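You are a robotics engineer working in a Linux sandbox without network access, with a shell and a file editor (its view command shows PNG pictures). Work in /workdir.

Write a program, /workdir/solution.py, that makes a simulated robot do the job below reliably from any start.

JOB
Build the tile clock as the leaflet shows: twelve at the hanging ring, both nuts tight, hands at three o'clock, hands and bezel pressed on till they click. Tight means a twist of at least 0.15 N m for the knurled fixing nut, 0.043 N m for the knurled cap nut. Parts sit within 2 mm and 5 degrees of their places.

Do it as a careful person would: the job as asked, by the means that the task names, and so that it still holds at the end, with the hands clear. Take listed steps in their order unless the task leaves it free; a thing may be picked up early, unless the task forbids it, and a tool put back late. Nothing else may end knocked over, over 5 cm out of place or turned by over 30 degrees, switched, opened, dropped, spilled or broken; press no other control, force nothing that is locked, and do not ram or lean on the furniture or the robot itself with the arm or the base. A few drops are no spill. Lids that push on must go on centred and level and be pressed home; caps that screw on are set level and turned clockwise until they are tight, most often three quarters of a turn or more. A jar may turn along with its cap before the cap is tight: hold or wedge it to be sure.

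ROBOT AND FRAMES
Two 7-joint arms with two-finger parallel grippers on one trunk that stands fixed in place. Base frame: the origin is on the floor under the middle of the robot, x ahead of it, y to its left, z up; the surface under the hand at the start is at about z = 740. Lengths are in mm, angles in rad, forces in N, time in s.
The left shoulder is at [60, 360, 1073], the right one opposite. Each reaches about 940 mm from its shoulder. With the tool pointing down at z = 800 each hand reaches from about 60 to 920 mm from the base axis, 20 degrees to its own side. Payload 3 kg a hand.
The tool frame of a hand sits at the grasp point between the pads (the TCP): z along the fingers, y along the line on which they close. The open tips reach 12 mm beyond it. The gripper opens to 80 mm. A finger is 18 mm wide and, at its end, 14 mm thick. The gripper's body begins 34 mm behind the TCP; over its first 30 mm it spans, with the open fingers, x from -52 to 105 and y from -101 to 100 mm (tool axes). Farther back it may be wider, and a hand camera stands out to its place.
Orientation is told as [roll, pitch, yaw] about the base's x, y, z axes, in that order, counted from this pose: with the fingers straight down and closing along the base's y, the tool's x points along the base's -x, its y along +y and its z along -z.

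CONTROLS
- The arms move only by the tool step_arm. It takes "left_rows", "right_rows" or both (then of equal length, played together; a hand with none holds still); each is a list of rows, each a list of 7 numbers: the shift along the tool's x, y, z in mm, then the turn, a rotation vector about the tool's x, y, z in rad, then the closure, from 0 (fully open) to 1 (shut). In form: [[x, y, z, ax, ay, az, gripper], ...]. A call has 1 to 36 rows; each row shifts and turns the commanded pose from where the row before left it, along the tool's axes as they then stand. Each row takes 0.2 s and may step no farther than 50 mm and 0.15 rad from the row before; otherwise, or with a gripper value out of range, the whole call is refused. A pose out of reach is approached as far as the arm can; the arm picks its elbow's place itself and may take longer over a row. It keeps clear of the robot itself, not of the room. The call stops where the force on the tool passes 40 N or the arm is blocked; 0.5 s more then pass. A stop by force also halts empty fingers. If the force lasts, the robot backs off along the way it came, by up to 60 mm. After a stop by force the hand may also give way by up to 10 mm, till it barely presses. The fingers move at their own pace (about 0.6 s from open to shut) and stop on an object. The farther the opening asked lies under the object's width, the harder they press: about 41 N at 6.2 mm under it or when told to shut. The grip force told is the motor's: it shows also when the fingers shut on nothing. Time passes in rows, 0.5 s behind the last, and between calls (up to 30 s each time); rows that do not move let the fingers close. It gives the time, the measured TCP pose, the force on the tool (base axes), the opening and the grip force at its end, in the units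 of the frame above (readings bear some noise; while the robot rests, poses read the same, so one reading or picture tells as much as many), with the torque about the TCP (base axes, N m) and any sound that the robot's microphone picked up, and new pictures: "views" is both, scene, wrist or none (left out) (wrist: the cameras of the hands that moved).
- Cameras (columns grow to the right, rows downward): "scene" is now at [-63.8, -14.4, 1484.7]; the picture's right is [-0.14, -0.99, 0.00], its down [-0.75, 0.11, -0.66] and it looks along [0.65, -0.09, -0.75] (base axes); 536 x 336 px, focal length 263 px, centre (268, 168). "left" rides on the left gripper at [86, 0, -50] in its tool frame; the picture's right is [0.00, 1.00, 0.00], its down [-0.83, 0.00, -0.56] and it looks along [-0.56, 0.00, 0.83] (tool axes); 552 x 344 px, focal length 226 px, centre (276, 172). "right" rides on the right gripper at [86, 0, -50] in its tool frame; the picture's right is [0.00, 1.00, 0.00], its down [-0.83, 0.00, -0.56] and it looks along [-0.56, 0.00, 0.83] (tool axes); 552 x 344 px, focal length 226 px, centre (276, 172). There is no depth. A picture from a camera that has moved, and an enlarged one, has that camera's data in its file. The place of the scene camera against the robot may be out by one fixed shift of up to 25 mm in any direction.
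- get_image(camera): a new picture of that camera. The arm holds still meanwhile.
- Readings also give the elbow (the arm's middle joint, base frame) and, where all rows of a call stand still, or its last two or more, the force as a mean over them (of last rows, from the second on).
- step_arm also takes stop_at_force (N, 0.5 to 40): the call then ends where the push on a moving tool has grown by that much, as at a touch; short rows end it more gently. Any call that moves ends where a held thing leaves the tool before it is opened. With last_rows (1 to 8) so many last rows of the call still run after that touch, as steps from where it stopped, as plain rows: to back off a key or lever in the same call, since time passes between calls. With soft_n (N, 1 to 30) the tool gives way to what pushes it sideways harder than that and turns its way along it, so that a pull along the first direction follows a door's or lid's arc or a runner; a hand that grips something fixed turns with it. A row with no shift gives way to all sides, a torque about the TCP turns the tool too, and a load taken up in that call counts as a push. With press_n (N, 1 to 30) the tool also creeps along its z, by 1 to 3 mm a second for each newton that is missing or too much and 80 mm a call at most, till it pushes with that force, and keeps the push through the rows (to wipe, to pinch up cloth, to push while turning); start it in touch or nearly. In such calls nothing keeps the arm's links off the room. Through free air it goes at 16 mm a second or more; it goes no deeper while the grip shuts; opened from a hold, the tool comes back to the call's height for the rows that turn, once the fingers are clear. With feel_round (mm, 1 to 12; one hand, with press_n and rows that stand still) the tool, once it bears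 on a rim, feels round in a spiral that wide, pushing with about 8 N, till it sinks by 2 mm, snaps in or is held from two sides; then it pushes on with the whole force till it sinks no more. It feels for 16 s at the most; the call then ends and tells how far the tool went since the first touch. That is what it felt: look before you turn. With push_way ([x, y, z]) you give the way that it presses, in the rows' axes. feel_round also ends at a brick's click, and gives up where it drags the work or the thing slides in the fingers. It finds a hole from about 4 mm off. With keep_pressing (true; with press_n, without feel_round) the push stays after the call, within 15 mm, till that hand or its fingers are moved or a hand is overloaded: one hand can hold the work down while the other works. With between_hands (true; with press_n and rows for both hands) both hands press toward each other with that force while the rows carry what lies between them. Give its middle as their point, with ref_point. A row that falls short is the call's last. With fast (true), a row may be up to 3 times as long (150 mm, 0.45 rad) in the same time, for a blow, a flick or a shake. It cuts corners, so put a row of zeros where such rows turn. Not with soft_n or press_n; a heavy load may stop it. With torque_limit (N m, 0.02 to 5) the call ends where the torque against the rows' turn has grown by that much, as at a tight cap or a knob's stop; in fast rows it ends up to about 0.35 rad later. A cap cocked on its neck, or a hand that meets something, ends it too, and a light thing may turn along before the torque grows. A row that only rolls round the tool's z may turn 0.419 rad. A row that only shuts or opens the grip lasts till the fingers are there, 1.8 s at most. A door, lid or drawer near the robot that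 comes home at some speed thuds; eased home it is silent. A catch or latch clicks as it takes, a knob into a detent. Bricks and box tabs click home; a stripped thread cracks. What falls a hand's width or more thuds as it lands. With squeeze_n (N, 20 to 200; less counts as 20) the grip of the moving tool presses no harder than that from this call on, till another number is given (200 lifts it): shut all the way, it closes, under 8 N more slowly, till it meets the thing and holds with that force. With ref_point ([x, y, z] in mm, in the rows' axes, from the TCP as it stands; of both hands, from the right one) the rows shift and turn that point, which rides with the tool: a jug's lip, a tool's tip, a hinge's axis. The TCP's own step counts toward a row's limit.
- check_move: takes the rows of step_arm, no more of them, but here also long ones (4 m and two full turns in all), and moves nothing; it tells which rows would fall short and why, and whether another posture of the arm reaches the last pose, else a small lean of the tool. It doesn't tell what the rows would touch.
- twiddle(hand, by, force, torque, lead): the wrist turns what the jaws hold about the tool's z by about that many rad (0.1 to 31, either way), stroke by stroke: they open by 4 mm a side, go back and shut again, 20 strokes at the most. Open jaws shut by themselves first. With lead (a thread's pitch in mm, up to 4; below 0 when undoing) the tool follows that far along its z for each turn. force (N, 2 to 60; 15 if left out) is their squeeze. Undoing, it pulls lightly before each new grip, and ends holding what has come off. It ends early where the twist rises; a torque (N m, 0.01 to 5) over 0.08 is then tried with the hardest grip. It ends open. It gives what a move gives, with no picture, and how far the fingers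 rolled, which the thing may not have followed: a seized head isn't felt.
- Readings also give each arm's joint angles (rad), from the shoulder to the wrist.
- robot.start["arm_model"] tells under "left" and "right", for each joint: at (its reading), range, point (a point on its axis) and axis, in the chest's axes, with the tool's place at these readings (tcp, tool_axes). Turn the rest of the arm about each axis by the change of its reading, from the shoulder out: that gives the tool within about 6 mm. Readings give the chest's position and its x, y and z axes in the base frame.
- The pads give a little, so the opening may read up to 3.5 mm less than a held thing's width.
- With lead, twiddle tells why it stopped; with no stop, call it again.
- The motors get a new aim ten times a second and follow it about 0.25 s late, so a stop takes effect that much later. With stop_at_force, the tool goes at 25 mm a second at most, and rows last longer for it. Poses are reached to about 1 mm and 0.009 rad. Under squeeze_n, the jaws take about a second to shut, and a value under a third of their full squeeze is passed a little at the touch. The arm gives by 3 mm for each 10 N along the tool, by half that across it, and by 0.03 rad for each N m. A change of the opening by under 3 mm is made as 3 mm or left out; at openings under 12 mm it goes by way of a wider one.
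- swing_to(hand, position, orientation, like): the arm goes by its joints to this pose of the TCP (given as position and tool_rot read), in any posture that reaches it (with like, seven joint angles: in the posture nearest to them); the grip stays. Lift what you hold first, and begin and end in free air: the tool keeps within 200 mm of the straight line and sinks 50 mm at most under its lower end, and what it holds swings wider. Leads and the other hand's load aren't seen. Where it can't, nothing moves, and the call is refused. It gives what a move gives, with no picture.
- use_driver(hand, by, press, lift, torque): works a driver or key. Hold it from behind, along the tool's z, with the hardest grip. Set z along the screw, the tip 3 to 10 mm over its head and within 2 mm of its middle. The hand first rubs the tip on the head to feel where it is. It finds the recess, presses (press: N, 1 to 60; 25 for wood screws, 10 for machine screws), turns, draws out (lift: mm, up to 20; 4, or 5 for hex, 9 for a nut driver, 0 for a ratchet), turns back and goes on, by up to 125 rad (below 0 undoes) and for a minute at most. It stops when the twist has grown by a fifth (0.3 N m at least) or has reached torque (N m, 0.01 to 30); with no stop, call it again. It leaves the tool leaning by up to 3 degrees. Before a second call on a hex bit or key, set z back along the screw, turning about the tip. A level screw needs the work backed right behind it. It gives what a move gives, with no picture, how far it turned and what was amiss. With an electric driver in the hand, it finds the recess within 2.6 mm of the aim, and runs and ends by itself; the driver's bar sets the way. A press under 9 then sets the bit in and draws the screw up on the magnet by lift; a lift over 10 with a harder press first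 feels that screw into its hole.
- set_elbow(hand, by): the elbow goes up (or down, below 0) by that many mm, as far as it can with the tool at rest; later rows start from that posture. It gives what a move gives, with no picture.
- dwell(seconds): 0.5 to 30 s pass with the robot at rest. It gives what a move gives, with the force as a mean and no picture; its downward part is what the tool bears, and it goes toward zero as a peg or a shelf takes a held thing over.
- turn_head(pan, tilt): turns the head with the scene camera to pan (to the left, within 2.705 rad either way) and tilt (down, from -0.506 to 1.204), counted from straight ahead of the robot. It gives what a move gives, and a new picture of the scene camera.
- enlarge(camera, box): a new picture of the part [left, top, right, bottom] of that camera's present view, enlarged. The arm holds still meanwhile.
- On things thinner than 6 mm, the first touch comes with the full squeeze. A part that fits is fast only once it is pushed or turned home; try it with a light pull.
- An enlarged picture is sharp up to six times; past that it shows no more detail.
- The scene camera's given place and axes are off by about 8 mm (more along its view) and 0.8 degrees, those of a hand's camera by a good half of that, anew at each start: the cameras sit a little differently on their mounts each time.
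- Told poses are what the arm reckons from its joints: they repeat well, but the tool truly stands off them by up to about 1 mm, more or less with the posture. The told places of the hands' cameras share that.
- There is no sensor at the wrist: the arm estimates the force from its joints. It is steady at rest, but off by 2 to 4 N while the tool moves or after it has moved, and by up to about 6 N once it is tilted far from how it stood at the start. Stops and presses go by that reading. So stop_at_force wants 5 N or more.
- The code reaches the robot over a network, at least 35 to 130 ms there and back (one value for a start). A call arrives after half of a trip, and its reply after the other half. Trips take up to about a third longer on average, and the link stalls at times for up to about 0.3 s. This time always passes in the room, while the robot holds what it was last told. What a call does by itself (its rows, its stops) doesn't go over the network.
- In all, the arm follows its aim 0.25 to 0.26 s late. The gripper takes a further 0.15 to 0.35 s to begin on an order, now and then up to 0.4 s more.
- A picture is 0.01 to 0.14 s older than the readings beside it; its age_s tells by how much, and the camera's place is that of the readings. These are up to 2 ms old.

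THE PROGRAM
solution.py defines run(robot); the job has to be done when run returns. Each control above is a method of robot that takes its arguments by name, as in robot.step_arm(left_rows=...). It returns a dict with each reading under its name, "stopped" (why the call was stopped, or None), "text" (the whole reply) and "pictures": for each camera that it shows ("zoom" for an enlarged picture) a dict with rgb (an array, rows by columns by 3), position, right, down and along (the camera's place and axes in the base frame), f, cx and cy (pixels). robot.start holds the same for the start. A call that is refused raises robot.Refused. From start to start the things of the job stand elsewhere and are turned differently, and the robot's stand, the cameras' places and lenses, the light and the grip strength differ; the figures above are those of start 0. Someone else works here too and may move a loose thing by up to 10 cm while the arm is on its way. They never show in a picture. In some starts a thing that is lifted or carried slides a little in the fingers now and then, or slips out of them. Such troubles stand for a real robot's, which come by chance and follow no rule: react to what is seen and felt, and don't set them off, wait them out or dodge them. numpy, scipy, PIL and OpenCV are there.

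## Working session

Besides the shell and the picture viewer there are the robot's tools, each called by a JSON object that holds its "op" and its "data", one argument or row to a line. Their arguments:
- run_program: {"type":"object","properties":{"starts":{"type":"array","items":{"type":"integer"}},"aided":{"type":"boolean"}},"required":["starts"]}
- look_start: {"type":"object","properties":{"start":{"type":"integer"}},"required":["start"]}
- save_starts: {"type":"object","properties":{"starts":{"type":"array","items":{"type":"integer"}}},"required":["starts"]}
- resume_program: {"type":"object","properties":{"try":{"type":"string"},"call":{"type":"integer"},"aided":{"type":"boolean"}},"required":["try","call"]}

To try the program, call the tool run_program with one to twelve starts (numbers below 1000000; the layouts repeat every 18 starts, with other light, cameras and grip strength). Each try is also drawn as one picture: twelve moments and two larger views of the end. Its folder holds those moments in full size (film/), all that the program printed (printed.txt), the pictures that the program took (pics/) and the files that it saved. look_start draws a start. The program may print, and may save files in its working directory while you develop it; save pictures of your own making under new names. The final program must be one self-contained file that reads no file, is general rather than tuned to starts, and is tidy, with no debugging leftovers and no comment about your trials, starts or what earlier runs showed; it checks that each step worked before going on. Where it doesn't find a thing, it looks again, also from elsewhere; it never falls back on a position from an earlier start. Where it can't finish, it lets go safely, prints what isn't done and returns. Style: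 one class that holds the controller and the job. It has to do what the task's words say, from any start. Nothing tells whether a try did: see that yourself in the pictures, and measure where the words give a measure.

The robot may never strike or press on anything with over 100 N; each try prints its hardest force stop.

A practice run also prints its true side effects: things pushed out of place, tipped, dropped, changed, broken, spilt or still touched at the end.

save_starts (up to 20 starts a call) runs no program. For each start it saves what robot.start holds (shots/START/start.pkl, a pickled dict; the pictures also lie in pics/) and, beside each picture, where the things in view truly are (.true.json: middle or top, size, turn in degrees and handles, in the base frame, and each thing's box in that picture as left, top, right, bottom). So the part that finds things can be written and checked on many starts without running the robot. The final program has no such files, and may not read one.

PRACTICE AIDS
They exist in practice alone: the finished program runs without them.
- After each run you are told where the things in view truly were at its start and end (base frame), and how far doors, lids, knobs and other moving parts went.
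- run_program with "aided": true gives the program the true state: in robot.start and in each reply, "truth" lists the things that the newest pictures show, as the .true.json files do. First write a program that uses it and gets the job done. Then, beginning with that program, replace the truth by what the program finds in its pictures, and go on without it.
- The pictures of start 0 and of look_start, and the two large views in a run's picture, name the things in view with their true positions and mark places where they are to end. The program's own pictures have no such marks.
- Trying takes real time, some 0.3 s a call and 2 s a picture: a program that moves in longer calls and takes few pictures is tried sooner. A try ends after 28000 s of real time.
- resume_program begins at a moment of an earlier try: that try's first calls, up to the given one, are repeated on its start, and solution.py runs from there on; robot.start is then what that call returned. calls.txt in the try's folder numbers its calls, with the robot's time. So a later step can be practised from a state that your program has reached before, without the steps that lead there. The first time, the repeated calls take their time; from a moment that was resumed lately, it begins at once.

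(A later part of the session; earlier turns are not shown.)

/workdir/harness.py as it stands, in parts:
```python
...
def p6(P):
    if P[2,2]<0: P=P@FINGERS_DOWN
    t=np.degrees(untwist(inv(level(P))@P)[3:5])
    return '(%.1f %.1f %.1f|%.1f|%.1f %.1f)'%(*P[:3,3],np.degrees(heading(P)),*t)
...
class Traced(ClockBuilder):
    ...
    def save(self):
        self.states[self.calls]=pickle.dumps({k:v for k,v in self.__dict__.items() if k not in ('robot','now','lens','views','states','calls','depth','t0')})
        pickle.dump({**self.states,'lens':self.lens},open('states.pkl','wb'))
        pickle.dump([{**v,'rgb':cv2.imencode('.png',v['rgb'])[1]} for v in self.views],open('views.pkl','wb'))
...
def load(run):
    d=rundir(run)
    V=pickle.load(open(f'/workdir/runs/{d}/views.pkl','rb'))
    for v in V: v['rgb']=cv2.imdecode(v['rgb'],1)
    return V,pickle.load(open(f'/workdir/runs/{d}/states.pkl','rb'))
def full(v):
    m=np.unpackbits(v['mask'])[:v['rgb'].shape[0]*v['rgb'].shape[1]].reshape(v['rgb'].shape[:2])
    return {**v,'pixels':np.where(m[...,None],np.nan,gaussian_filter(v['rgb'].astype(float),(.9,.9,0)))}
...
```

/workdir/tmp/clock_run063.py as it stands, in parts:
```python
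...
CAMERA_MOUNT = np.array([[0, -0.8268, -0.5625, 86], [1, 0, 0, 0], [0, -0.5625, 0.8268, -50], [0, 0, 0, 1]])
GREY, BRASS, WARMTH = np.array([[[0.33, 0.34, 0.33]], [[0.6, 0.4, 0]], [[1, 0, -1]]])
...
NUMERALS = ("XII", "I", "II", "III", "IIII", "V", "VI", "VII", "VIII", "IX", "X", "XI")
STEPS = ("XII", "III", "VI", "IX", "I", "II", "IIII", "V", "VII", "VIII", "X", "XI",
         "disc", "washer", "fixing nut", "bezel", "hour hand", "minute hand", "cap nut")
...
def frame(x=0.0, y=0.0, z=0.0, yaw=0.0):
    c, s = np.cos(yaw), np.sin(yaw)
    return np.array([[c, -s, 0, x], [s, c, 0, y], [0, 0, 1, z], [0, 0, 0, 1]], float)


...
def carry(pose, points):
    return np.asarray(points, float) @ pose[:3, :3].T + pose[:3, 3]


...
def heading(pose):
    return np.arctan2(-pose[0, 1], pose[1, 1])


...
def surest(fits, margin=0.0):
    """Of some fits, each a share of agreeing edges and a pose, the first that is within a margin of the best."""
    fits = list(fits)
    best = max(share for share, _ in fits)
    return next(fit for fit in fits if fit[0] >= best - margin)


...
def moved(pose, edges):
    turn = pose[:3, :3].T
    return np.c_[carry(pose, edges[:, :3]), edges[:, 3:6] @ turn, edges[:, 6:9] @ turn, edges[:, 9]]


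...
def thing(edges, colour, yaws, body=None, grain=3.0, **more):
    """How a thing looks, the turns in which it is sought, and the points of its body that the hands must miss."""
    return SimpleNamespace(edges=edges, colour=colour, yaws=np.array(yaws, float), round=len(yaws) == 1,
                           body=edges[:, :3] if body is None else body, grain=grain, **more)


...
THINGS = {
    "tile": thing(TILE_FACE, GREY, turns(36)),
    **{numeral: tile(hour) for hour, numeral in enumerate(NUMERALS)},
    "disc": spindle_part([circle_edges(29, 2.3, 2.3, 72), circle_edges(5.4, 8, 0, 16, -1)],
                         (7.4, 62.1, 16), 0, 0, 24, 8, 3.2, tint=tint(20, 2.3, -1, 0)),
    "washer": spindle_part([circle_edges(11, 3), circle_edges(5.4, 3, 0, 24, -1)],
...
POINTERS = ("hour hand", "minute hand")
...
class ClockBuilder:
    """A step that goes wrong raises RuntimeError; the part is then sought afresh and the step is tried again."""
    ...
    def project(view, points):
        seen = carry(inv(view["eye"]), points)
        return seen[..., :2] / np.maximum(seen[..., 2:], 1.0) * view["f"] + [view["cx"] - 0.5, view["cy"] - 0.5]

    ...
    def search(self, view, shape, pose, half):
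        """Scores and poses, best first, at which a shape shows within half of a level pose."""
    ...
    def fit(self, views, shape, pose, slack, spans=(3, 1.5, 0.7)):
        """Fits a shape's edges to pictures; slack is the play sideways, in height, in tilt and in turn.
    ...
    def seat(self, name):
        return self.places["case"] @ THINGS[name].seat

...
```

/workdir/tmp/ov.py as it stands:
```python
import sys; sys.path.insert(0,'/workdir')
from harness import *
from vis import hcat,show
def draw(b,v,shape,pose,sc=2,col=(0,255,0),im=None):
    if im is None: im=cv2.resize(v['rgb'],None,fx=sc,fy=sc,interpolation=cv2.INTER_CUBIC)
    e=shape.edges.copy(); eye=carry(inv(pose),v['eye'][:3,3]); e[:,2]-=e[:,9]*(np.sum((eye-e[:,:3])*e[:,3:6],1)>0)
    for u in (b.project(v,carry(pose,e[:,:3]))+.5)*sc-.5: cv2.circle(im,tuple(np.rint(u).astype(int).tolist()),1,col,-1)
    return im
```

{"op": "run_program", "data": {
  "starts": [36,37,38,39,40,41,60,61,62,63,64,65]
}}

```text
start 36: the program ran to its end; ended at 1314 s after 774 calls; force stops 1, the hardest at 40 N; side effects: none; picture: runs/063_start36/film.png
truly, at the start (base frame, mm): round walnut clock case middle [574.0, -77.0, 770.0], turned -97.0 degrees; hour one tile middle [549.0, -252.0, 745.0], turned -66.0 degrees; hour two tile middle [512.0, -338.0, 745.0], turned -39.0 degrees; hour three tile middle [767.0, -31.0, 745.0], turned -116.0 degrees; hour four tile middle [649.0, -255.0, 745.0], turned -110.0 degrees; hour five tile middle [716.0, -389.0, 745.0], turned -154.0 degrees; hour six tile middle [682.0, 110.0, 745.0], turned 139.0 degrees; hour seven tile middle [775.0, -158.0, 745.0], turned -83.0 degrees; hour eight tile middle [815.0, 240.0, 745.0], turned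 -103.0 degrees; hour nine tile middle [611.0, -352.0, 745.0], turned -71.0 degrees; hour ten tile middle [567.0, 131.0, 745.0], turned -56.0 degrees; hour eleven tile middle [456.0, 100.0, 745.0], turned 19.0 degrees; hour twelve tile middle [645.0, 237.0, 745.0], turned 84.0 degrees; blue centre disc middle [523.0, 375.0, 760.0], turned -86.0 degrees; thick steel washer middle [519.0, 312.0, 758.0], turned -86.0 degrees; knurled fixing nut middle [567.0, 316.0, 757.0], turned -86.0 degrees
truly, at the end (base frame, mm): round walnut clock case middle [573.0, -77.0, 770.0], turned -97.0 degrees; hour one tile middle [609.0, -114.0, 765.0], turned -128.0 degrees; hour two tile middle [583.0, -135.0, 765.0], turned -157.0 degrees; hour three tile middle [549.0, -139.0, 765.0], turned 173.0 degrees; hour four tile middle [518.0, -126.0, 765.0], turned 143.0 degrees; hour five tile middle [498.0, -100.0, 765.0], turned 112.0 degrees; hour six tile middle [493.0, -67.0, 765.0], turned 83.0 degrees; hour seven tile middle [506.0, -36.0, 765.0], turned 53.0 degrees; hour eight tile middle [533.0, -15.0, 765.0], turned 23.0 degrees; hour nine tile middle [565.0, -10.0, 765.0], turned -7.0 degrees; hour ten tile middle [597.0, -24.0, 765.0], turned -37.0 degrees; hour eleven tile middle [617.0, -51.0, 765.0], turned -68.0 degrees; hour twelve tile middle [621.0, -84.0, 765.0], turned -97.0 degrees; blue centre disc middle [557.0, -75.0, 768.0], turned -127.0 degrees; thick steel washer middle [558.0, -75.0, 773.0], turned 171.0 degrees; knurled fixing nut middle [557.0, -75.0, 778.0], turned 140.0 degrees
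bezel: the bezel is not where it was
bezel: the bezel does not sit right
The clock is built.

start 37: the program ran to its end; ended at 1513 s after 846 calls; force stops 0; side effects: none; picture: runs/063_start37/film.png
truly, at the start (base frame, mm): round walnut clock case middle [646.0, -73.0, 770.0], turned -83.0 degrees; hour one tile middle [466.0, -128.0, 745.0], turned -72.0 degrees; hour two tile middle [447.0, -288.0, 745.0], turned -82.0 degrees; hour three tile middle [634.0, 131.0, 745.0], turned -96.0 degrees; hour four tile middle [650.0, -244.0, 745.0], turned -111.0 degrees; hour five tile middle [774.0, -377.0, 745.0], turned 84.0 degrees; hour six tile middle [723.0, 102.0, 745.0], turned -56.0 degrees; hour seven tile middle [741.0, -245.0, 745.0], turned -84.0 degrees; hour eight tile middle [781.0, 213.0, 745.0], turned -91.0 degrees; hour nine tile middle [643.0, -359.0, 745.0], turned 162.0 degrees; hour ten tile middle [462.0, 197.0, 745.0], turned -158.0 degrees; hour eleven tile middle [448.0, 40.0, 745.0], turned -88.0 degrees; hour twelve tile middle [595.0, 216.0, 745.0], turned -12.0 degrees; blue centre disc middle [513.0, 378.0, 760.0], turned -79.0 degrees; thick steel washer middle [517.0, 315.0, 758.0], turned -79.0 degrees; knurled fixing nut middle [564.0, 325.0, 757.0], turned -79.0 degrees
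truly, at the end (base frame, mm): round walnut clock case middle [645.0, -73.0, 770.0], turned -83.0 degrees; hour one tile middle [689.0, -100.0, 765.0], turned -113.0 degrees; hour two tile middle [668.0, -126.0, 765.0], turned -143.0 degrees; hour three tile middle [637.0, -139.0, 765.0], turned -173.0 degrees; hour four tile middle [604.0, -134.0, 765.0], turned 157.0 degrees; hour five tile middle [578.0, -113.0, 765.0], turned 127.0 degrees; hour six tile middle [565.0, -82.0, 765.0], turned 97.0 degrees; hour seven tile middle [570.0, -49.0, 765.0], turned 67.0 degrees; hour eight tile middle [591.0, -23.0, 765.0], turned 37.0 degrees; hour nine tile middle [622.0, -11.0, 765.0], turned 7.0 degrees; hour ten tile middle [655.0, -15.0, 765.0], turned -23.0 degrees; hour eleven tile middle [681.0, -36.0, 765.0], turned -53.0 degrees; hour twelve tile middle [694.0, -67.0, 765.0], turned -83.0 degrees; blue centre disc middle [630.0, -74.0, 768.0], turned -104.0 degrees; thick steel washer middle [630.0, -75.0, 773.0], turned -134.0 degrees; knurled fixing nut middle [630.0, -75.0, 778.0], turned 141.0 degrees
III: stopped in row 7 (right hand): the held thing left the tool; the commanded pose is now the measured one
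XI: stopped in row 14 (right hand): the held thing left the tool; the commanded pose is now the measured one
washer: stopped in row 9 (left hand): the held thing left the tool; the commanded pose is now the measured one
The clock is built.

start 38: the program ran to its end; ended at 1263 s after 699 calls; force stops 1, the hardest at 40 N; side effects: none; picture: runs/063_start38/film.png
truly, at the start (base frame, mm): round walnut clock case middle [639.0, -22.0, 770.0], turned -96.0 degrees; hour one tile middle [593.0, -185.0, 745.0], turned -83.0 degrees; hour two tile middle [494.0, -235.0, 745.0], turned -113.0 degrees; hour three tile middle [697.0, 157.0, 745.0], turned 37.0 degrees; hour four tile middle [684.0, -179.0, 745.0], turned -91.0 degrees; hour five tile middle [867.0, -308.0, 745.0], turned 18.0 degrees; hour six tile middle [803.0, 156.0, 745.0], turned -86.0 degrees; hour seven tile middle [720.0, -243.0, 745.0], turned -89.0 degrees; hour eight tile middle [779.0, 247.0, 745.0], turned -43.0 degrees; hour nine tile middle [757.0, -310.0, 745.0], turned -103.0 degrees; hour ten tile middle [627.0, 243.0, 745.0], turned 141.0 degrees; hour eleven tile middle [519.0, 150.0, 745.0], turned -91.0 degrees; hour twelve tile middle [703.0, 252.0, 745.0], turned -9.0 degrees; blue centre disc middle [738.0, 446.0, 760.0], turned -111.0 degrees; thick steel washer middle [709.0, 390.0, 758.0], turned -111.0 degrees; knurled fixing nut middle [754.0, 373.0, 757.0], turned -111.0 degrees
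truly, at the end (base frame, mm): round walnut clock case middle [636.0, -22.0, 770.0], turned -97.0 degrees; hour one tile middle [672.0, -59.0, 765.0], turned -127.0 degrees; hour two tile middle [646.0, -80.0, 765.0], turned -157.0 degrees; hour three tile middle [613.0, -84.0, 765.0], turned 173.0 degrees; hour four tile middle [582.0, -72.0, 765.0], turned 143.0 degrees; hour five tile middle [561.0, -45.0, 765.0], turned 113.0 degrees; hour six tile middle [556.0, -12.0, 765.0], turned 83.0 degrees; hour seven tile middle [569.0, 19.0, 765.0], turned 53.0 degrees; hour eight tile middle [594.0, 39.0, 765.0], turned 23.0 degrees; hour nine tile middle [628.0, 44.0, 765.0], turned -7.0 degrees; hour ten tile middle [659.0, 32.0, 765.0], turned -37.0 degrees; hour eleven tile middle [680.0, 5.0, 765.0], turned -67.0 degrees; hour twelve tile middle [684.0, -28.0, 765.0], turned -97.0 degrees; blue centre disc middle [620.0, -20.0, 768.0], turned -97.0 degrees; thick steel washer middle [620.0, -20.0, 773.0], turned -159.0 degrees; knurled fixing nut middle [620.0, -20.0, 778.0], turned 140.0 degrees
The clock is built.

start 39: the program ran to its end; ended at 1356 s after 743 calls; force stops 0; side effects: none; picture: runs/063_start39/film.png
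truly, at the start (base frame, mm): round walnut clock case middle [648.0, -83.0, 770.0], turned -87.0 degrees; hour one tile middle [443.0, -149.0, 745.0], turned -79.0 degrees; hour two tile middle [499.0, -248.0, 745.0], turned -126.0 degrees; hour three tile middle [698.0, 100.0, 745.0], turned -90.0 degrees; hour four tile middle [692.0, -241.0, 745.0], turned 10.0 degrees; hour five tile middle [817.0, -341.0, 745.0], turned 160.0 degrees; hour six tile middle [828.0, 98.0, 745.0], turned -65.0 degrees; hour seven tile middle [771.0, -257.0, 745.0], turned -112.0 degrees; hour eight tile middle [814.0, 206.0, 745.0], turned -91.0 degrees; hour nine tile middle [683.0, -320.0, 745.0], turned 96.0 degrees; hour ten tile middle [557.0, 200.0, 745.0], turned -125.0 degrees; hour eleven tile middle [581.0, 100.0, 745.0], turned -41.0 degrees; hour twelve tile middle [739.0, 172.0, 745.0], turned -91.0 degrees; blue centre disc middle [520.0, 385.0, 760.0], turned -87.0 degrees; thick steel washer middle [515.0, 323.0, 758.0], turned -87.0 degrees; knurled fixing nut middle [563.0, 325.0, 757.0], turned -87.0 degrees
truly, at the end (base frame, mm): round walnut clock case middle [647.0, -81.0, 770.0], turned -87.0 degrees; hour one tile middle [688.0, -112.0, 765.0], turned -117.0 degrees; hour two tile middle [666.0, -136.0, 765.0], turned -147.0 degrees; hour three tile middle [635.0, -147.0, 765.0], turned -177.0 degrees; hour four tile middle [601.0, -139.0, 765.0], turned 153.0 degrees; hour five tile middle [577.0, -117.0, 765.0], turned 123.0 degrees; hour six tile middle [566.0, -85.0, 765.0], turned 93.0 degrees; hour seven tile middle [573.0, -52.0, 765.0], turned 63.0 degrees; hour eight tile middle [596.0, -28.0, 765.0], turned 34.0 degrees; hour nine tile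 middle [627.0, -18.0, 765.0], turned 3.0 degrees; hour ten tile middle [660.0, -25.0, 765.0], turned -27.0 degrees; hour eleven tile middle [685.0, -47.0, 765.0], turned -57.0 degrees; hour twelve tile middle [695.0, -79.0, 765.0], turned -87.0 degrees; blue centre disc middle [631.0, -82.0, 768.0], turned -115.0 degrees; thick steel washer middle [631.0, -83.0, 773.0], turned -180.0 degrees; knurled fixing nut middle [631.0, -82.0, 778.0], turned 165.0 degrees
bezel: the bezel does not sit right
The clock is built.

start 40: the program ran to its end; ended at 1298 s after 721 calls; force stops 0; side effects: none; picture: runs/063_start40/film.png
truly, at the start (base frame, mm): round walnut clock case middle [665.0, -48.0, 770.0], turned -89.0 degrees; hour one tile middle [475.0, -174.0, 745.0], turned 21.0 degrees; hour two tile middle [397.0, -302.0, 745.0], turned 85.0 degrees; hour three tile middle [622.0, 119.0, 745.0], turned 172.0 degrees; hour four tile middle [621.0, -230.0, 745.0], turned -86.0 degrees; hour five tile middle [734.0, -388.0, 745.0], turned -8.0 degrees; hour six tile middle [695.0, 102.0, 745.0], turned -96.0 degrees; hour seven tile middle [735.0, -215.0, 745.0], turned -110.0 degrees; hour eight tile middle [747.0, 184.0, 745.0], turned -123.0 degrees; hour nine tile middle [640.0, -314.0, 745.0], turned -36.0 degrees; hour ten tile middle [507.0, 159.0, 745.0], turned 39.0 degrees; hour eleven tile middle [418.0, 46.0, 745.0], turned 33.0 degrees; hour twelve tile middle [647.0, 199.0, 745.0], turned -86.0 degrees; blue centre disc middle [595.0, 330.0, 760.0], turned -92.0 degrees; thick steel washer middle [585.0, 268.0, 758.0], turned -92.0 degrees; knurled fixing nut middle [633.0, 266.0, 757.0], turned -92.0 degrees
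truly, at the end (base frame, mm): round walnut clock case middle [662.0, -48.0, 770.0], turned -88.0 degrees; hour one tile middle [704.0, -79.0, 765.0], turned -118.0 degrees; hour two tile middle [681.0, -104.0, 765.0], turned -148.0 degrees; hour three tile middle [649.0, -113.0, 765.0], turned -178.0 degrees; hour four tile middle [616.0, -105.0, 765.0], turned 152.0 degrees; hour five tile middle [592.0, -83.0, 765.0], turned 122.0 degrees; hour six tile middle [582.0, -51.0, 765.0], turned 92.0 degrees; hour seven tile middle [590.0, -18.0, 765.0], turned 62.0 degrees; hour eight tile middle [612.0, 7.0, 765.0], turned 32.0 degrees; hour nine tile middle [645.0, 16.0, 765.0], turned 2.0 degrees; hour ten tile middle [677.0, 8.0, 765.0], turned -28.0 degrees; hour eleven tile middle [702.0, -15.0, 765.0], turned -59.0 degrees; hour twelve tile middle [711.0, -47.0, 765.0], turned -88.0 degrees; blue centre disc middle [647.0, -49.0, 768.0], turned -118.0 degrees; thick steel washer middle [647.0, -49.0, 773.0], turned 180.0 degrees; knurled fixing nut middle [646.0, -49.0, 778.0], turned 166.0 degrees
The clock is built.

start 41: the program ran to its end; ended at 1218 s after 690 calls; force stops 0; side effects: none; picture: runs/063_start41/film.png
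truly, at the start (base frame, mm): round walnut clock case middle [631.0, -77.0, 770.0], turned -96.0 degrees; hour one tile middle [534.0, -247.0, 745.0], turned -73.0 degrees; hour two tile middle [462.0, -325.0, 745.0], turned 45.0 degrees; hour three tile middle [692.0, 88.0, 745.0], turned -114.0 degrees; hour four tile middle [648.0, -253.0, 745.0], turned -115.0 degrees; hour five tile middle [731.0, -339.0, 745.0], turned -64.0 degrees; hour six tile middle [774.0, 109.0, 745.0], turned -174.0 degrees; hour seven tile middle [732.0, -247.0, 745.0], turned -84.0 degrees; hour eight tile middle [820.0, 196.0, 745.0], turned -18.0 degrees; hour nine tile middle [619.0, -336.0, 745.0], turned 11.0 degrees; hour ten tile middle [521.0, 235.0, 745.0], turned -5.0 degrees; hour eleven tile middle [572.0, 94.0, 745.0], turned -86.0 degrees; hour twelve tile middle [714.0, 185.0, 745.0], turned -102.0 degrees; blue centre disc middle [682.0, 353.0, 760.0], turned -84.0 degrees; thick steel washer middle [681.0, 291.0, 758.0], turned -84.0 degrees; knurled fixing nut middle [729.0, 296.0, 757.0], turned -84.0 degrees
truly, at the end (base frame, mm): round walnut clock case middle [628.0, -78.0, 770.0], turned -96.0 degrees; hour one tile middle [665.0, -114.0, 765.0], turned -125.0 degrees; hour two tile middle [639.0, -135.0, 765.0], turned -155.0 degrees; hour three tile middle [606.0, -140.0, 765.0], turned 174.0 degrees; hour four tile middle [574.0, -128.0, 765.0], turned 144.0 degrees; hour five tile middle [553.0, -102.0, 765.0], turned 114.0 degrees; hour six tile middle [547.0, -70.0, 765.0], turned 84.0 degrees; hour seven tile middle [560.0, -38.0, 765.0], turned 54.0 degrees; hour eight tile middle [586.0, -16.0, 765.0], turned 24.0 degrees; hour nine tile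 middle [619.0, -12.0, 765.0], turned -6.0 degrees; hour ten tile middle [650.0, -23.0, 765.0], turned -36.0 degrees; hour eleven tile middle [671.0, -49.0, 765.0], turned -66.0 degrees; hour twelve tile middle [677.0, -83.0, 765.0], turned -96.0 degrees; blue centre disc middle [612.0, -75.0, 768.0], turned -126.0 degrees; thick steel washer middle [613.0, -76.0, 773.0], turned 172.0 degrees; knurled fixing nut middle [612.0, -76.0, 778.0], turned 157.0 degrees
The clock is built.

start 60: the program ran to its end; ended at 1264 s after 680 calls; force stops 0; side effects: none; picture: runs/063_start60/film.png
truly, at the start (base frame, mm): round walnut clock case middle [602.0, -61.0, 770.0], turned -93.0 degrees; hour one tile middle [404.0, -183.0, 745.0], turned 32.0 degrees; hour two tile middle [590.0, -357.0, 745.0], turned -34.0 degrees; hour three tile middle [640.0, 123.0, 745.0], turned -110.0 degrees; hour four tile middle [629.0, -245.0, 745.0], turned -93.0 degrees; hour five tile middle [817.0, -306.0, 745.0], turned -85.0 degrees; hour six tile middle [744.0, 153.0, 745.0], turned -90.0 degrees; hour seven tile middle [709.0, -264.0, 745.0], turned -112.0 degrees; hour eight tile middle [724.0, 232.0, 745.0], turned 165.0 degrees; hour nine tile middle [693.0, -338.0, 745.0], turned 105.0 degrees; hour ten tile middle [496.0, 237.0, 745.0], turned 12.0 degrees; hour eleven tile middle [561.0, 112.0, 745.0], turned -71.0 degrees; hour twelve tile middle [574.0, 216.0, 745.0], turned -12.0 degrees; blue centre disc middle [558.0, 371.0, 760.0], turned -83.0 degrees; thick steel washer middle [557.0, 309.0, 758.0], turned -83.0 degrees; knurled fixing nut middle [605.0, 314.0, 757.0], turned -83.0 degrees
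truly, at the end (base frame, mm): round walnut clock case middle [601.0, -60.0, 770.0], turned -93.0 degrees; hour one tile middle [639.0, -95.0, 765.0], turned -124.0 degrees; hour two tile middle [614.0, -117.0, 765.0], turned -153.0 degrees; hour three tile middle [582.0, -124.0, 765.0], turned 177.0 degrees; hour four tile middle [550.0, -114.0, 765.0], turned 147.0 degrees; hour five tile middle [527.0, -89.0, 765.0], turned 117.0 degrees; hour six tile middle [521.0, -56.0, 765.0], turned 87.0 degrees; hour seven tile middle [531.0, -24.0, 765.0], turned 57.0 degrees; hour eight tile middle [556.0, -2.0, 765.0], turned 27.0 degrees; hour nine tile middle [589.0, 5.0, 765.0], turned -3.0 degrees; hour ten tile middle [620.0, -5.0, 765.0], turned -33.0 degrees; hour eleven tile middle [643.0, -31.0, 765.0], turned -63.0 degrees; hour twelve tile middle [649.0, -63.0, 765.0], turned -93.0 degrees; blue centre disc middle [585.0, -60.0, 768.0], turned -123.0 degrees; thick steel washer middle [585.0, -60.0, 773.0], turned 175.0 degrees; knurled fixing nut middle [585.0, -60.0, 778.0], turned 159.0 degrees
The clock is built.

start 61: the program ran to its end; ended at 1285 s after 728 calls; force stops 1, the hardest at 40 N; side effects: none; picture: runs/063_start61/film.png
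truly, at the start (base frame, mm): round walnut clock case middle [623.0, -71.0, 770.0], turned -96.0 degrees; hour one tile middle [444.0, -198.0, 745.0], turned -106.0 degrees; hour two tile middle [451.0, -332.0, 745.0], turned -74.0 degrees; hour three tile middle [675.0, 102.0, 745.0], turned -70.0 degrees; hour four tile middle [600.0, -237.0, 745.0], turned -109.0 degrees; hour five tile middle [838.0, -284.0, 745.0], turned -62.0 degrees; hour six tile middle [766.0, 106.0, 745.0], turned 58.0 degrees; hour seven tile middle [689.0, -245.0, 745.0], turned -90.0 degrees; hour eight tile middle [729.0, 219.0, 745.0], turned 65.0 degrees; hour nine tile middle [616.0, -356.0, 745.0], turned 173.0 degrees; hour ten tile middle [378.0, 75.0, 745.0], turned -87.0 degrees; hour eleven tile middle [593.0, 104.0, 745.0], turned -79.0 degrees; hour twelve tile middle [587.0, 224.0, 745.0], turned 146.0 degrees; blue centre disc middle [488.0, 383.0, 760.0], turned -95.0 degrees; thick steel washer middle [475.0, 322.0, 758.0], turned -95.0 degrees; knurled fixing nut middle [523.0, 318.0, 757.0], turned -95.0 degrees
truly, at the end (base frame, mm): round walnut clock case middle [621.0, -71.0, 770.0], turned -96.0 degrees; hour one tile middle [657.0, -107.0, 765.0], turned -127.0 degrees; hour two tile middle [631.0, -128.0, 765.0], turned -156.0 degrees; hour three tile middle [599.0, -134.0, 765.0], turned 173.0 degrees; hour four tile middle [567.0, -121.0, 765.0], turned 144.0 degrees; hour five tile middle [546.0, -95.0, 765.0], turned 114.0 degrees; hour six tile middle [541.0, -62.0, 765.0], turned 84.0 degrees; hour seven tile middle [554.0, -30.0, 765.0], turned 54.0 degrees; hour eight tile middle [580.0, -10.0, 765.0], turned 24.0 degrees; hour nine tile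 middle [613.0, -5.0, 765.0], turned -6.0 degrees; hour ten tile middle [643.0, -17.0, 765.0], turned -36.0 degrees; hour eleven tile middle [665.0, -43.0, 765.0], turned -67.0 degrees; hour twelve tile middle [670.0, -76.0, 765.0], turned -96.0 degrees; blue centre disc middle [605.0, -69.0, 768.0], turned -126.0 degrees; thick steel washer middle [605.0, -70.0, 773.0], turned 172.0 degrees; knurled fixing nut middle [605.0, -69.0, 778.0], turned 138.0 degrees
VI: the VI is not where it was
bezel: the bezel does not sit right
The clock is built.

start 62: the program ran to its end; ended at 1440 s after 789 calls; force stops 0; side effects: none; picture: runs/063_start62/film.png
truly, at the start (base frame, mm): round walnut clock case middle [648.0, -59.0, 770.0], turned -89.0 degrees; hour one tile middle [444.0, -120.0, 745.0], turned 27.0 degrees; hour two tile middle [540.0, -441.0, 745.0], turned 56.0 degrees; hour three tile middle [644.0, 110.0, 745.0], turned -95.0 degrees; hour four tile middle [633.0, -226.0, 745.0], turned -126.0 degrees; hour five tile middle [852.0, -346.0, 745.0], turned -21.0 degrees; hour six tile middle [738.0, 98.0, 745.0], turned -76.0 degrees; hour seven tile middle [719.0, -241.0, 745.0], turned -63.0 degrees; hour eight tile middle [742.0, 178.0, 745.0], turned -92.0 degrees; hour nine tile middle [646.0, -354.0, 745.0], turned -80.0 degrees; hour ten tile middle [365.0, 27.0, 745.0], turned 43.0 degrees; hour eleven tile middle [466.0, -20.0, 745.0], turned -66.0 degrees; hour twelve tile middle [667.0, 188.0, 745.0], turned -119.0 degrees; blue centre disc middle [602.0, 328.0, 760.0], turned -74.0 degrees; thick steel washer middle [612.0, 266.0, 758.0], turned -74.0 degrees; knurled fixing nut middle [658.0, 279.0, 757.0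], turned -74.0 degrees
truly, at the end (base frame, mm): round walnut clock case middle [644.0, -59.0, 770.0], turned -88.0 degrees; hour one tile middle [685.0, -90.0, 765.0], turned -118.0 degrees; hour two tile middle [662.0, -114.0, 765.0], turned -148.0 degrees; hour three tile middle [630.0, -124.0, 765.0], turned -178.0 degrees; hour four tile middle [598.0, -117.0, 765.0], turned 152.0 degrees; hour five tile middle [573.0, -94.0, 765.0], turned 122.0 degrees; hour six tile middle [563.0, -61.0, 765.0], turned 92.0 degrees; hour seven tile middle [571.0, -29.0, 765.0], turned 62.0 degrees; hour eight tile middle [594.0, -5.0, 765.0], turned 31.0 degrees; hour nine tile middle [626.0, 5.0, 765.0], turned 2.0 degrees; hour ten tile middle [658.0, -3.0, 765.0], turned -29.0 degrees; hour eleven tile middle [683.0, -25.0, 765.0], turned -58.0 degrees; hour twelve tile middle [693.0, -58.0, 765.0], turned -88.0 degrees; blue centre disc middle [628.0, -60.0, 768.0], turned -117.0 degrees; thick steel washer middle [628.0, -60.0, 773.0], turned 179.0 degrees; knurled fixing nut middle [628.0, -60.0, 778.0], turned 153.0 degrees
The clock is built.

start 63: the program ran to its end; ended at 1574 s after 908 calls; force stops 0; side effects: none; picture: runs/063_start63/film.png
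truly, at the start (base frame, mm): round walnut clock case middle [746.0, -55.0, 770.0], turned -92.0 degrees; hour one tile middle [564.0, -222.0, 745.0], turned -88.0 degrees; hour two tile middle [575.0, -303.0, 745.0], turned 88.0 degrees; hour three tile middle [747.0, 125.0, 745.0], turned -99.0 degrees; hour four tile middle [755.0, -234.0, 745.0], turned -122.0 degrees; hour five tile middle [852.0, -373.0, 745.0], turned -72.0 degrees; hour six tile middle [826.0, 113.0, 745.0], turned -65.0 degrees; hour seven tile middle [861.0, -248.0, 745.0], turned -88.0 degrees; hour eight tile middle [827.0, 209.0, 745.0], turned -121.0 degrees; hour nine tile middle [739.0, -324.0, 745.0], turned -68.0 degrees; hour ten tile middle [544.0, 177.0, 745.0], turned -62.0 degrees; hour eleven tile middle [510.0, 44.0, 745.0], turned 91.0 degrees; hour twelve tile middle [676.0, 105.0, 745.0], turned -88.0 degrees; blue centre disc middle [757.0, 356.0, 760.0], turned -75.0 degrees; thick steel washer middle [766.0, 294.0, 758.0], turned -75.0 degrees; knurled fixing nut middle [812.0, 307.0, 757.0], turned -75.0 degrees
truly, at the end (base frame, mm): round walnut clock case middle [716.0, -57.0, 770.0], turned -92.0 degrees; hour one tile middle [755.0, -91.0, 765.0], turned -122.0 degrees; hour two tile middle [730.0, -114.0, 765.0], turned -152.0 degrees; hour three tile middle [698.0, -121.0, 765.0], turned 178.0 degrees; hour four tile middle [666.0, -111.0, 765.0], turned 148.0 degrees; hour five tile middle [643.0, -87.0, 765.0], turned 118.0 degrees; hour six tile middle [636.0, -54.0, 765.0], turned 88.0 degrees; hour seven tile middle [645.0, -23.0, 765.0], turned 58.0 degrees; hour eight tile middle [670.0, 0.0, 765.0], turned 28.0 degrees; hour nine tile middle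 [702.0, 8.0, 765.0], turned -2.0 degrees; hour ten tile middle [735.0, -2.0, 765.0], turned -32.0 degrees; hour eleven tile middle [758.0, -27.0, 765.0], turned -62.0 degrees; hour twelve tile middle [765.0, -59.0, 765.0], turned -92.0 degrees; blue centre disc middle [701.0, -57.0, 768.0], turned -121.0 degrees; knurled fixing nut middle [700.0, -57.0, 778.0], turned 151.0 degrees; short spade hand middle [699.0, -77.0, 786.0], turned -92.0 degrees
III: the III is not where it was
minute hand: the minute hand does not sit right
The clock is built.

start 64: the program ran to its end; ended at 1265 s after 726 calls; force stops 0; side effects: none; picture: runs/063_start64/film.png
truly, at the start (base frame, mm): round walnut clock case middle [601.0, -78.0, 770.0], turned -95.0 degrees; hour one tile middle [486.0, -270.0, 745.0], turned 71.0 degrees; hour two tile middle [540.0, -368.0, 745.0], turned 92.0 degrees; hour three tile middle [595.0, 123.0, 745.0], turned 44.0 degrees; hour four tile middle [584.0, -260.0, 745.0], turned -90.0 degrees; hour five tile middle [731.0, -339.0, 745.0], turned -49.0 degrees; hour six tile middle [731.0, 111.0, 745.0], turned 9.0 degrees; hour seven tile middle [694.0, -244.0, 745.0], turned -88.0 degrees; hour eight tile middle [746.0, 201.0, 745.0], turned 134.0 degrees; hour nine tile middle [616.0, -390.0, 745.0], turned 97.0 degrees; hour ten tile middle [504.0, 218.0, 745.0], turned -6.0 degrees; hour eleven tile middle [410.0, 85.0, 745.0], turned 175.0 degrees; hour twelve tile middle [635.0, 218.0, 745.0], turned -134.0 degrees; blue centre disc middle [622.0, 387.0, 760.0], turned -100.0 degrees; thick steel washer middle [603.0, 327.0, 758.0], turned -100.0 degrees; knurled fixing nut middle [650.0, 319.0,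 757.0], turned -100.0 degrees
truly, at the end (base frame, mm): round walnut clock case middle [598.0, -77.0, 770.0], turned -95.0 degrees; hour one tile middle [635.0, -113.0, 765.0], turned -125.0 degrees; hour two tile middle [609.0, -134.0, 765.0], turned -155.0 degrees; hour three tile middle [576.0, -140.0, 765.0], turned 175.0 degrees; hour four tile middle [545.0, -128.0, 765.0], turned 144.0 degrees; hour five tile middle [523.0, -102.0, 765.0], turned 115.0 degrees; hour six tile middle [518.0, -69.0, 765.0], turned 85.0 degrees; hour seven tile middle [530.0, -38.0, 765.0], turned 55.0 degrees; hour eight tile middle [555.0, -17.0, 765.0], turned 24.0 degrees; hour nine tile middle [588.0, -11.0, 765.0], turned -6.0 degrees; hour ten tile middle [619.0, -23.0, 765.0], turned -36.0 degrees; hour eleven tile middle [641.0, -49.0, 765.0], turned -65.0 degrees; hour twelve tile middle [646.0, -82.0, 765.0], turned -95.0 degrees; blue centre disc middle [582.0, -75.0, 768.0], turned -125.0 degrees; thick steel washer middle [582.0, -76.0, 773.0], turned 173.0 degrees; knurled fixing nut middle [582.0, -76.0, 778.0], turned 134.0 degrees
The clock is built.

start 65: the program ran to its end; ended at 1377 s after 829 calls; force stops 1, the hardest at 40 N; side effects: none; picture: runs/063_start65/film.png
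truly, at the start (base frame, mm): round walnut clock case middle [581.0, -67.0, 770.0], turned -87.0 degrees; hour one tile middle [553.0, -252.0, 745.0], turned -74.0 degrees; hour two tile middle [435.0, -314.0, 745.0], turned -176.0 degrees; hour three tile middle [644.0, 92.0, 745.0], turned -93.0 degrees; hour four tile middle [645.0, -247.0, 745.0], turned -119.0 degrees; hour five tile middle [721.0, -336.0, 745.0], turned 3.0 degrees; hour six tile middle [743.0, 109.0, 745.0], turned -46.0 degrees; hour seven tile middle [736.0, -225.0, 745.0], turned -107.0 degrees; hour eight tile middle [837.0, 190.0, 745.0], turned 60.0 degrees; hour nine tile middle [606.0, -341.0, 745.0], turned -88.0 degrees; hour ten tile middle [560.0, 190.0, 745.0], turned -107.0 degrees; hour eleven tile middle [537.0, 112.0, 745.0], turned -42.0 degrees; hour twelve tile middle [655.0, 187.0, 745.0], turned -114.0 degrees; blue centre disc middle [584.0, 329.0, 760.0], turned -82.0 degrees; thick steel washer middle [584.0, 267.0, 758.0], turned -82.0 degrees; knurled fixing nut middle [632.0, 273.0, 757.0], turned -82.0 degrees
truly, at the end (base frame, mm): round walnut clock case middle [579.0, -66.0, 770.0], turned -87.0 degrees; hour one tile middle [620.0, -96.0, 765.0], turned -117.0 degrees; hour two tile middle [598.0, -121.0, 765.0], turned -147.0 degrees; hour three tile middle [567.0, -131.0, 765.0], turned -177.0 degrees; hour four tile middle [534.0, -124.0, 765.0], turned 153.0 degrees; hour five tile middle [509.0, -101.0, 765.0], turned 123.0 degrees; hour six tile middle [498.0, -70.0, 765.0], turned 93.0 degrees; hour seven tile middle [506.0, -37.0, 765.0], turned 63.0 degrees; hour eight tile middle [527.0, -12.0, 765.0], turned 33.0 degrees; hour nine tile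 middle [559.0, -2.0, 765.0], turned 3.0 degrees; hour ten tile middle [592.0, -9.0, 765.0], turned -27.0 degrees; hour eleven tile middle [617.0, -31.0, 765.0], turned -57.0 degrees; hour twelve tile middle [628.0, -64.0, 765.0], turned -87.0 degrees; blue centre disc middle [562.0, -66.0, 768.0], turned -116.0 degrees; thick steel washer middle [563.0, -67.0, 773.0], turned -178.0 degrees; knurled fixing nut middle [563.0, -66.0, 778.0], turned 145.0 degrees
XII: the XII is not where it was
minute hand: the minute hand does not sit right
The clock is built.
```

```bash
cd /workdir && ls runs/063_start36 runs/063_start36/film && ls runs/063_start36/pics | tail -4 && python3 -c "
from PIL import Image
import glob
for f in ['runs/063_start36/film.png']+sorted(glob.glob('runs/063_start36/film/*'))[-3:]: print(f,Image.open(f).size)"; cat tmp/fin.py
```

```text
runs/063_start36:
calls.txt
film
film.png
pics
printed.txt
solution.py

runs/063_start36/film:
00_0s.png
01_42s.png
02_88s.png
03_131s.png
04_191s.png
05_293s.png
06_404s.png
07_633s.png
08_753s.png
09_885s.png
10_1105s.png
11_1314s.png
827_zoom.json
827_zoom.png
828_zoom.json
828_zoom.png
runs/063_start36/film.png (1280, 1000)
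runs/063_start36/film/09_885s.png (640, 400)
runs/063_start36/film/10_1105s.png (640, 400)
runs/063_start36/film/11_1314s.png (640, 400)
# fin.py run-prefix: hands' angles in the last view of the case, and a montage
import sys,glob; sys.path.insert(0,'/workdir'); sys.path.insert(0,'/workdir/tmp')
from harness import *
from vis import hcat,show
from ov import draw
ims=[]
for d in sorted(sum([glob.glob('/workdir/runs/%s*'%p) for p in sys.argv[1:]],[])):
    V,S=load(os.path.basename(d)); b=offline(S,max(k for k in S if k!='lens'))
    if 'cap nut' not in b.fitted: continue
    v=full(V[-2]); out=[]
    for n in POINTERS:
        sh,p=surest(b.fit([v],THINGS[n],b.seat(n)@frame(yaw=t),(.3,.5,.005,.05),(2,1,.6)) for t in np.arange(-.2,.21,.05))
        out.append('%s %.2f %.1f'%(n[:4],sh,np.degrees(heading(inv(b.seat(n))@p))))
    print(os.path.basename(d),out)
    im=draw(b,v,THINGS['hour hand'],b.seat('hour hand'),1); ims.append(cv2.resize(draw(b,v,THINGS['minute hand'],b.seat('minute hand'),1,im=im),(492,307),interpolation=cv2.INTER_AREA))
ims=ims[-6:]
while len(ims)%3: ims.append(ims[0]*0)
show('/workdir/tmp/a.png',np.vstack([hcat(ims[i:i+3]) for i in range(0,len(ims),3)]))
```

View /workdir/runs/063_start36/film.png

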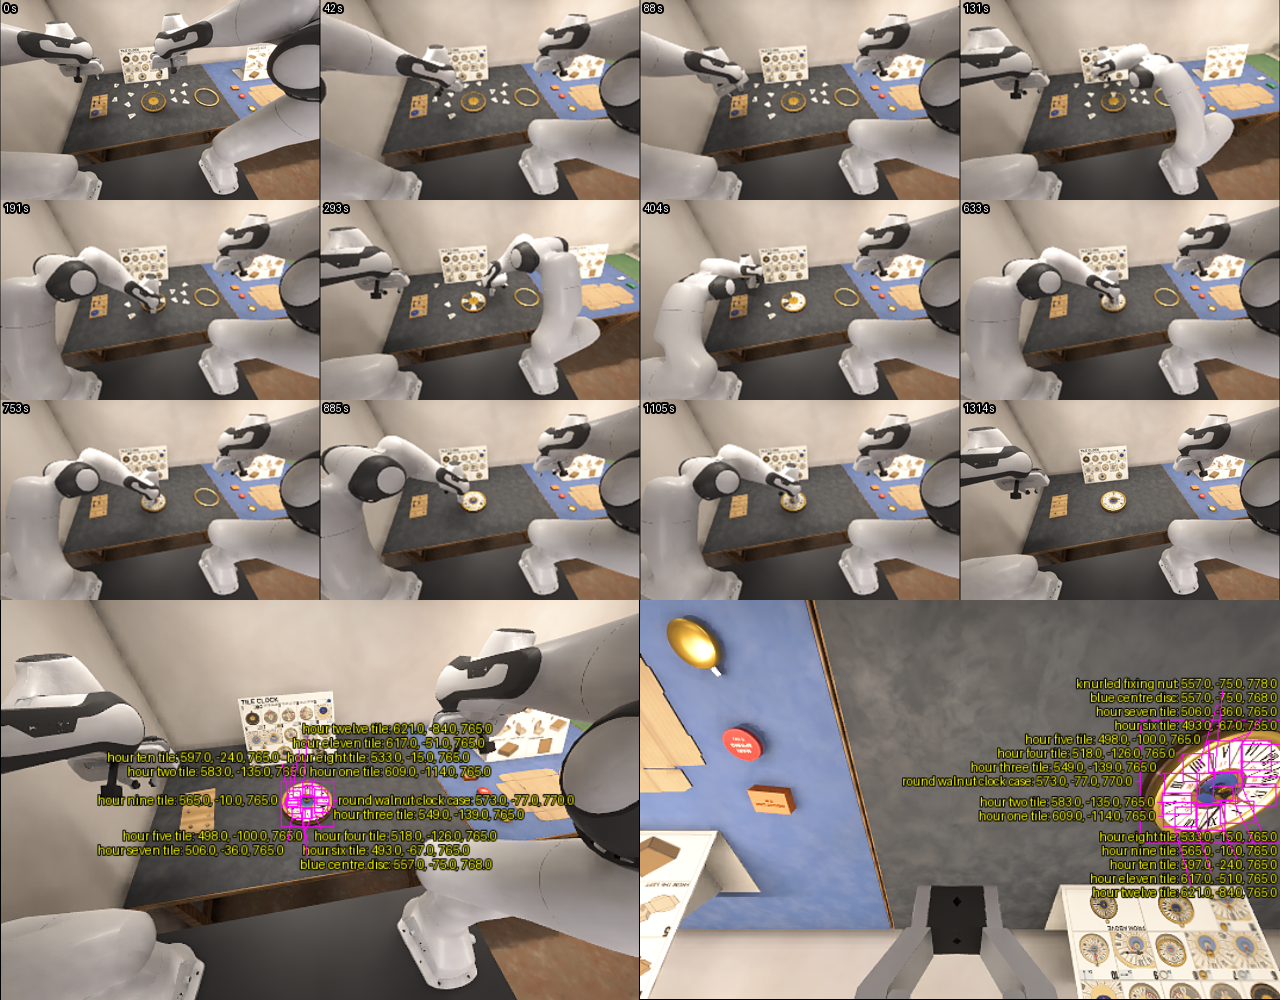

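```bash
cd /workdir && cat runs/063_start36/pics/827_zoom.json; tail -8 runs/063_start36/calls.txt | cut -c1-150; sed -n '/    def look(/,/    def covered/p' clock.py; sed -n '/    def dial(/,/    def recognise/p' clock.py
```

```text
{"position": [640.5, -48.5, 890.8], "right": [0.3146, -0.9492, 0.0009], "down": [-0.786, -0.2599, 0.5609], "along": [-0.5322, -0.1771, -0.8279], "f": 285.5, "cx": 282.0, "cy": 217.8, "age_s": 0.042}767 1305.5 s enlarge
768 1305.6 s enlarge
769 1307.0 s step_arm
770 1308.1 s step_arm
771 1309.1 s step_arm
772 1310.8 s swing_to
773 1312.5 s swing_to
774 1314.2 s swing_to
    def look(self, points=None, margin=0.0):
        """A picture from the working hand's camera, enlarged round the points where some are given."""
        tool = self.tool()
        if points is None:
            picture = self.act("get_image", camera=self.hand)["pictures"][self.hand]
        else:
            lens = self.lens[self.hand]
            size = np.array(lens["rgb"].shape[1::-1], float)
            points = np.vstack([points + shift for shift in grid((-margin, margin), (-margin, margin), (0,))])
            uv = np.clip(self.project({**lens, "eye": tool @ self.mount[self.hand]}, points), 0, size)
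            half = size / 2 * np.clip(np.max(np.ptp(uv, axis=0) / size), 1 / 6, 0.99)
            middle = np.clip((uv.min(0) + uv.max(0)) / 2, half, size - half)
            box = np.r_[middle - half, middle + half].tolist()
            picture = self.act("enlarge", camera=self.hand, box=box)["pictures"]["zoom"]
        axes = np.array([picture["right"], picture["down"], picture["along"]], float).T
        tool[:3, :3] = Rotation.from_matrix(axes @ CAMERA_MOUNT[:3, :3].T).as_matrix()
        view = {**picture, "tool": tool, "eye": tool @ self.mount[self.hand]}
        half = self.opening() / 2
        tip = grid((-10.5, 10.5), (half - 1.5, half + 16), (-12, 12.5))
        root = np.vstack([tip[tip[:, 2] < 0], grid((-14, 14), (half + 12, half + 62), (-36,))])
        return self.covered(view, [carry(tool, solid * [1, side, 1]) for solid in (tip, root) for side in (1, -1)])

    def look_at(self, name, pose, margin):
        return self.look(carry(pose, THINGS[name].edges[:, :3]), margin)

    def covered(self, view, solids):
    def dial(self, view, case):
        """The case's edges as they show in a view, with the parts fitted so far."""
        sight = carry(inv(case), view["eye"][:3, 3]) - RIM[:, :3]
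        behind_tiles = (np.sum(sight * RIM[:, 3:6], 1) < -1.1 * sight[:, 2]) & bool(self.fitted)
        under_bezel = "disc" in self.fitted and apart(self.everything().get("bezel", case), case) < 100
        edges = [RING] if under_bezel else [RING, RIM[~behind_tiles]]
        for hour, numeral in enumerate(NUMERALS):
            if numeral in self.fitted:
                edges.append(moved(self.fitted[numeral], THINGS[numeral].marks[::3]))
            else:
                beside = [NUMERALS[(hour + step) % 12] in self.fitted for step in (1, -1)]
                hidden = beside[0] & (POCKET[:, 4] > 0.9) | beside[1] & (POCKET[:, 4] < -0.9)
                edges.append(moved(frame(yaw=-hour * HOUR), POCKET[~hidden]))
        return thing(np.vstack(edges), BRASS, turns(12))

    def fit_case(self, view, guess, spans=(2.5, 1.2, 0.7)):
        if self.mount[self.hand] is CAMERA_MOUNT:
            share, pose = self.sweep_dial(view, guess)
        else:
            share, pose = self.fit([view], self.dial(view, guess), guess, (5, 0.5, 0.001, 0.05), spans)
        return share, level(pose)

    def sweep_dial(self, view, guess):
        """Fits the dial freely, for a camera whose place is not yet known well enough to trust distances."""
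        dial = thing(self.dial(view, guess).edges, BRASS, (-0.03, -0.015, 0, 0.015, 0.03), grain=1.5)
        starts = [found for rise in range(-20, 21, 4) for found in self.search(view, dial, frame(z=rise) @ guess, 30)[:1]]
        return self.fit([view], dial, surest(starts or [(0, guess)])[1], (5, 5, 0.02, 0.03), (4, 2, 1))

    def spot_case(self, view, guess):
        """The best fit of the case near a guess of its middle; the hanging ring tells its turn."""
        middle = level(self.spot(view, self.landmark(), guess, 20)[1])
        poses = [pose for _, pose in self.search(view, thing(RING, BRASS, turns(360), grain=1.5), middle, 0)]
        if self.fitted or not poses:
            poses.append(frame(*middle[:3, 3], heading(self.places.get("case", middle))))
        return surest(self.fit_case(view, pose @ frame(yaw=turn), (4, 2, 1)) for pose in poses for turn in (0, -0.05, 0.05))

    def recognise(self, kind, guess, astray):
```

```bash
cd /workdir && cat > tmp/chk.py <<'EOF'
# chk.py run-prefix: hands' angles against the dial in the last pictures of plain runs, and a montage
import sys,glob,json; sys.path.insert(0,'/workdir'); sys.path.insert(0,'/workdir/tmp')
from harness import *
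from PIL import Image
ims=[]
for d in sorted(sum([glob.glob('/workdir/runs/%s*'%p) for p in sys.argv[1:]],[])):
    P=sorted(glob.glob(d+'/pics/*_zoom.png'),key=lambda p:int(os.path.basename(p).split('_')[0]))[-2:]
    j=json.load(open(P[0][:-3]+'json')); rgb=np.array(Image.open(P[0]).convert('RGB'))
    eye=np.eye(4); eye[:3,:3]=Rotation.from_matrix(np.array([j['right'],j['down'],j['along']]).T).as_matrix(); eye[:3,3]=j['position']
    v={**j,'rgb':rgb,'eye':eye,'pixels':gaussian_filter(rgb.astype(float),(.9,.9,0))}
    b=ClockBuilder.__new__(ClockBuilder); b.fitted={n:THINGS[n].seat for n in STEPS}; b.hand='left'; b.mount={'left':CAMERA_MOUNT}; b.load=None; b.heights={'left':740,'right':740}
    ray=eye[:3,:3]@[(rgb.shape[1]/2-j['cx'])/j['f'],(rgb.shape[0]/2-j['cy'])/j['f'],1]; c=eye[:3,3]+ray*(764-eye[2,3])/ray[2]
    b.places={'case':frame(*c)}
    marks=thing(np.vstack([moved(THINGS[n].seat,THINGS[n].marks[::2]) for n in NUMERALS]),GREY,np.radians(np.arange(-12,12.1,1)),grain=1.5)
    starts=sorted([f for dz in range(-9,10,3) for f in b.search(v,marks,frame(*c)@frame(z=dz),45)[:1]],key=lambda f:-f[0])[:3]
    sh,case=surest(b.fit([v],marks,p,(5,5,.02,.05),(3,1.5,.7)) for _,p in starts); out=[]
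    for n in POINTERS:
        s,p=surest(b.fit([v],THINGS[n],case@THINGS[n].seat@frame(yaw=t),(.3,.5,.005,.05),(2,1,.6)) for t in np.arange(-.2,.21,.05))
        out.append('%s %.2f %.1f deg'%(n[:4],s,np.degrees(heading(inv(case@THINGS[n].seat)@p))))
    print(os.path.basename(d),'dial %.2f'%sh,p6(case),out)
    # the dial straightened, seen from above, beside the last close-up
    g=np.arange(-115,135,1.0); X,Y=np.meshgrid(g[::-1],-np.arange(-110,110,1.0),indexing='ij')
    uv=b.project(v,carry(case,np.c_[X.ravel(),Y.ravel(),np.full(X.size,6.)])).reshape(*X.shape,2).astype(np.float32)
    top=cv2.remap(rgb,uv[...,0],uv[...,1],cv2.INTER_LINEAR); last=np.array(Image.open(P[1]).convert('RGB'))
    last=cv2.resize(last[:,104:448],(250,250),interpolation=cv2.INTER_AREA)
    im=np.ascontiguousarray(np.hstack([top,last])); cv2.putText(im,d.split('start')[1],(4,16),0,.6,(0,255,0),2); ims.append(im)
while len(ims)%3: ims.append(ims[0]*0)
Image.fromarray(np.vstack([np.hstack(ims[i:i+3]) for i in range(0,len(ims),3)])).save('/workdir/tmp/a.png')
EOF
python3 tmp/chk.py 063
```

```text
063_start36 dial 0.91 (548.7 -74.7 761.2|-7.9|0.1 0.2) ['hour 0.68 -0.3 deg', 'minu 0.61 -1.3 deg']
063_start37 dial 0.95 (630.4 -74.2 770.8|7.0|-0.1 0.0) ['hour 0.65 0.2 deg', 'minu 0.61 1.4 deg']
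063_start38 dial 0.84 (621.9 -17.5 759.9|-6.4|0.6 -0.1) ['hour 0.66 -0.2 deg', 'minu 0.65 0.4 deg']
063_start39 dial 0.95 (629.6 -82.0 764.9|2.7|0.0 -0.7) ['hour 0.64 -0.7 deg', 'minu 0.61 -0.3 deg']
063_start40 dial 0.92 (650.4 -51.2 768.7|1.9|0.1 -0.2) ['hour 0.70 -1.0 deg', 'minu 0.65 0.2 deg']
063_start41 dial 0.86 (607.5 -74.8 762.1|-5.5|0.2 0.1) ['hour 0.60 0.1 deg', 'minu 0.63 0.9 deg']
063_start60 dial 0.91 (584.1 -57.3 764.8|-3.6|0.3 0.1) ['hour 0.74 -0.4 deg', 'minu 0.69 1.6 deg']
063_start61 dial 0.96 (602.2 -73.5 768.8|-6.2|0.2 0.0) ['hour 0.67 0.8 deg', 'minu 0.63 -0.0 deg']
063_start62 dial 0.85 (624.3 -62.7 761.9|1.9|-0.0 0.3) ['hour 0.62 0.7 deg', 'minu 0.68 0.3 deg']
063_start63 dial 0.86 (696.7 -59.1 758.2|-2.3|-0.1 0.2) ['hour 0.67 -0.1 deg', 'minu 0.66 -0.1 deg']
063_start64 dial 0.95 (578.2 -76.3 767.9|-5.3|-0.0 -0.2) ['hour 0.69 0.5 deg', 'minu 0.69 -0.7 deg']
063_start65 dial 0.93 (568.4 -63.4 772.6|3.0|-0.0 -0.5) ['hour 0.66 0.5 deg', 'minu 0.60 -0.5 deg']
```

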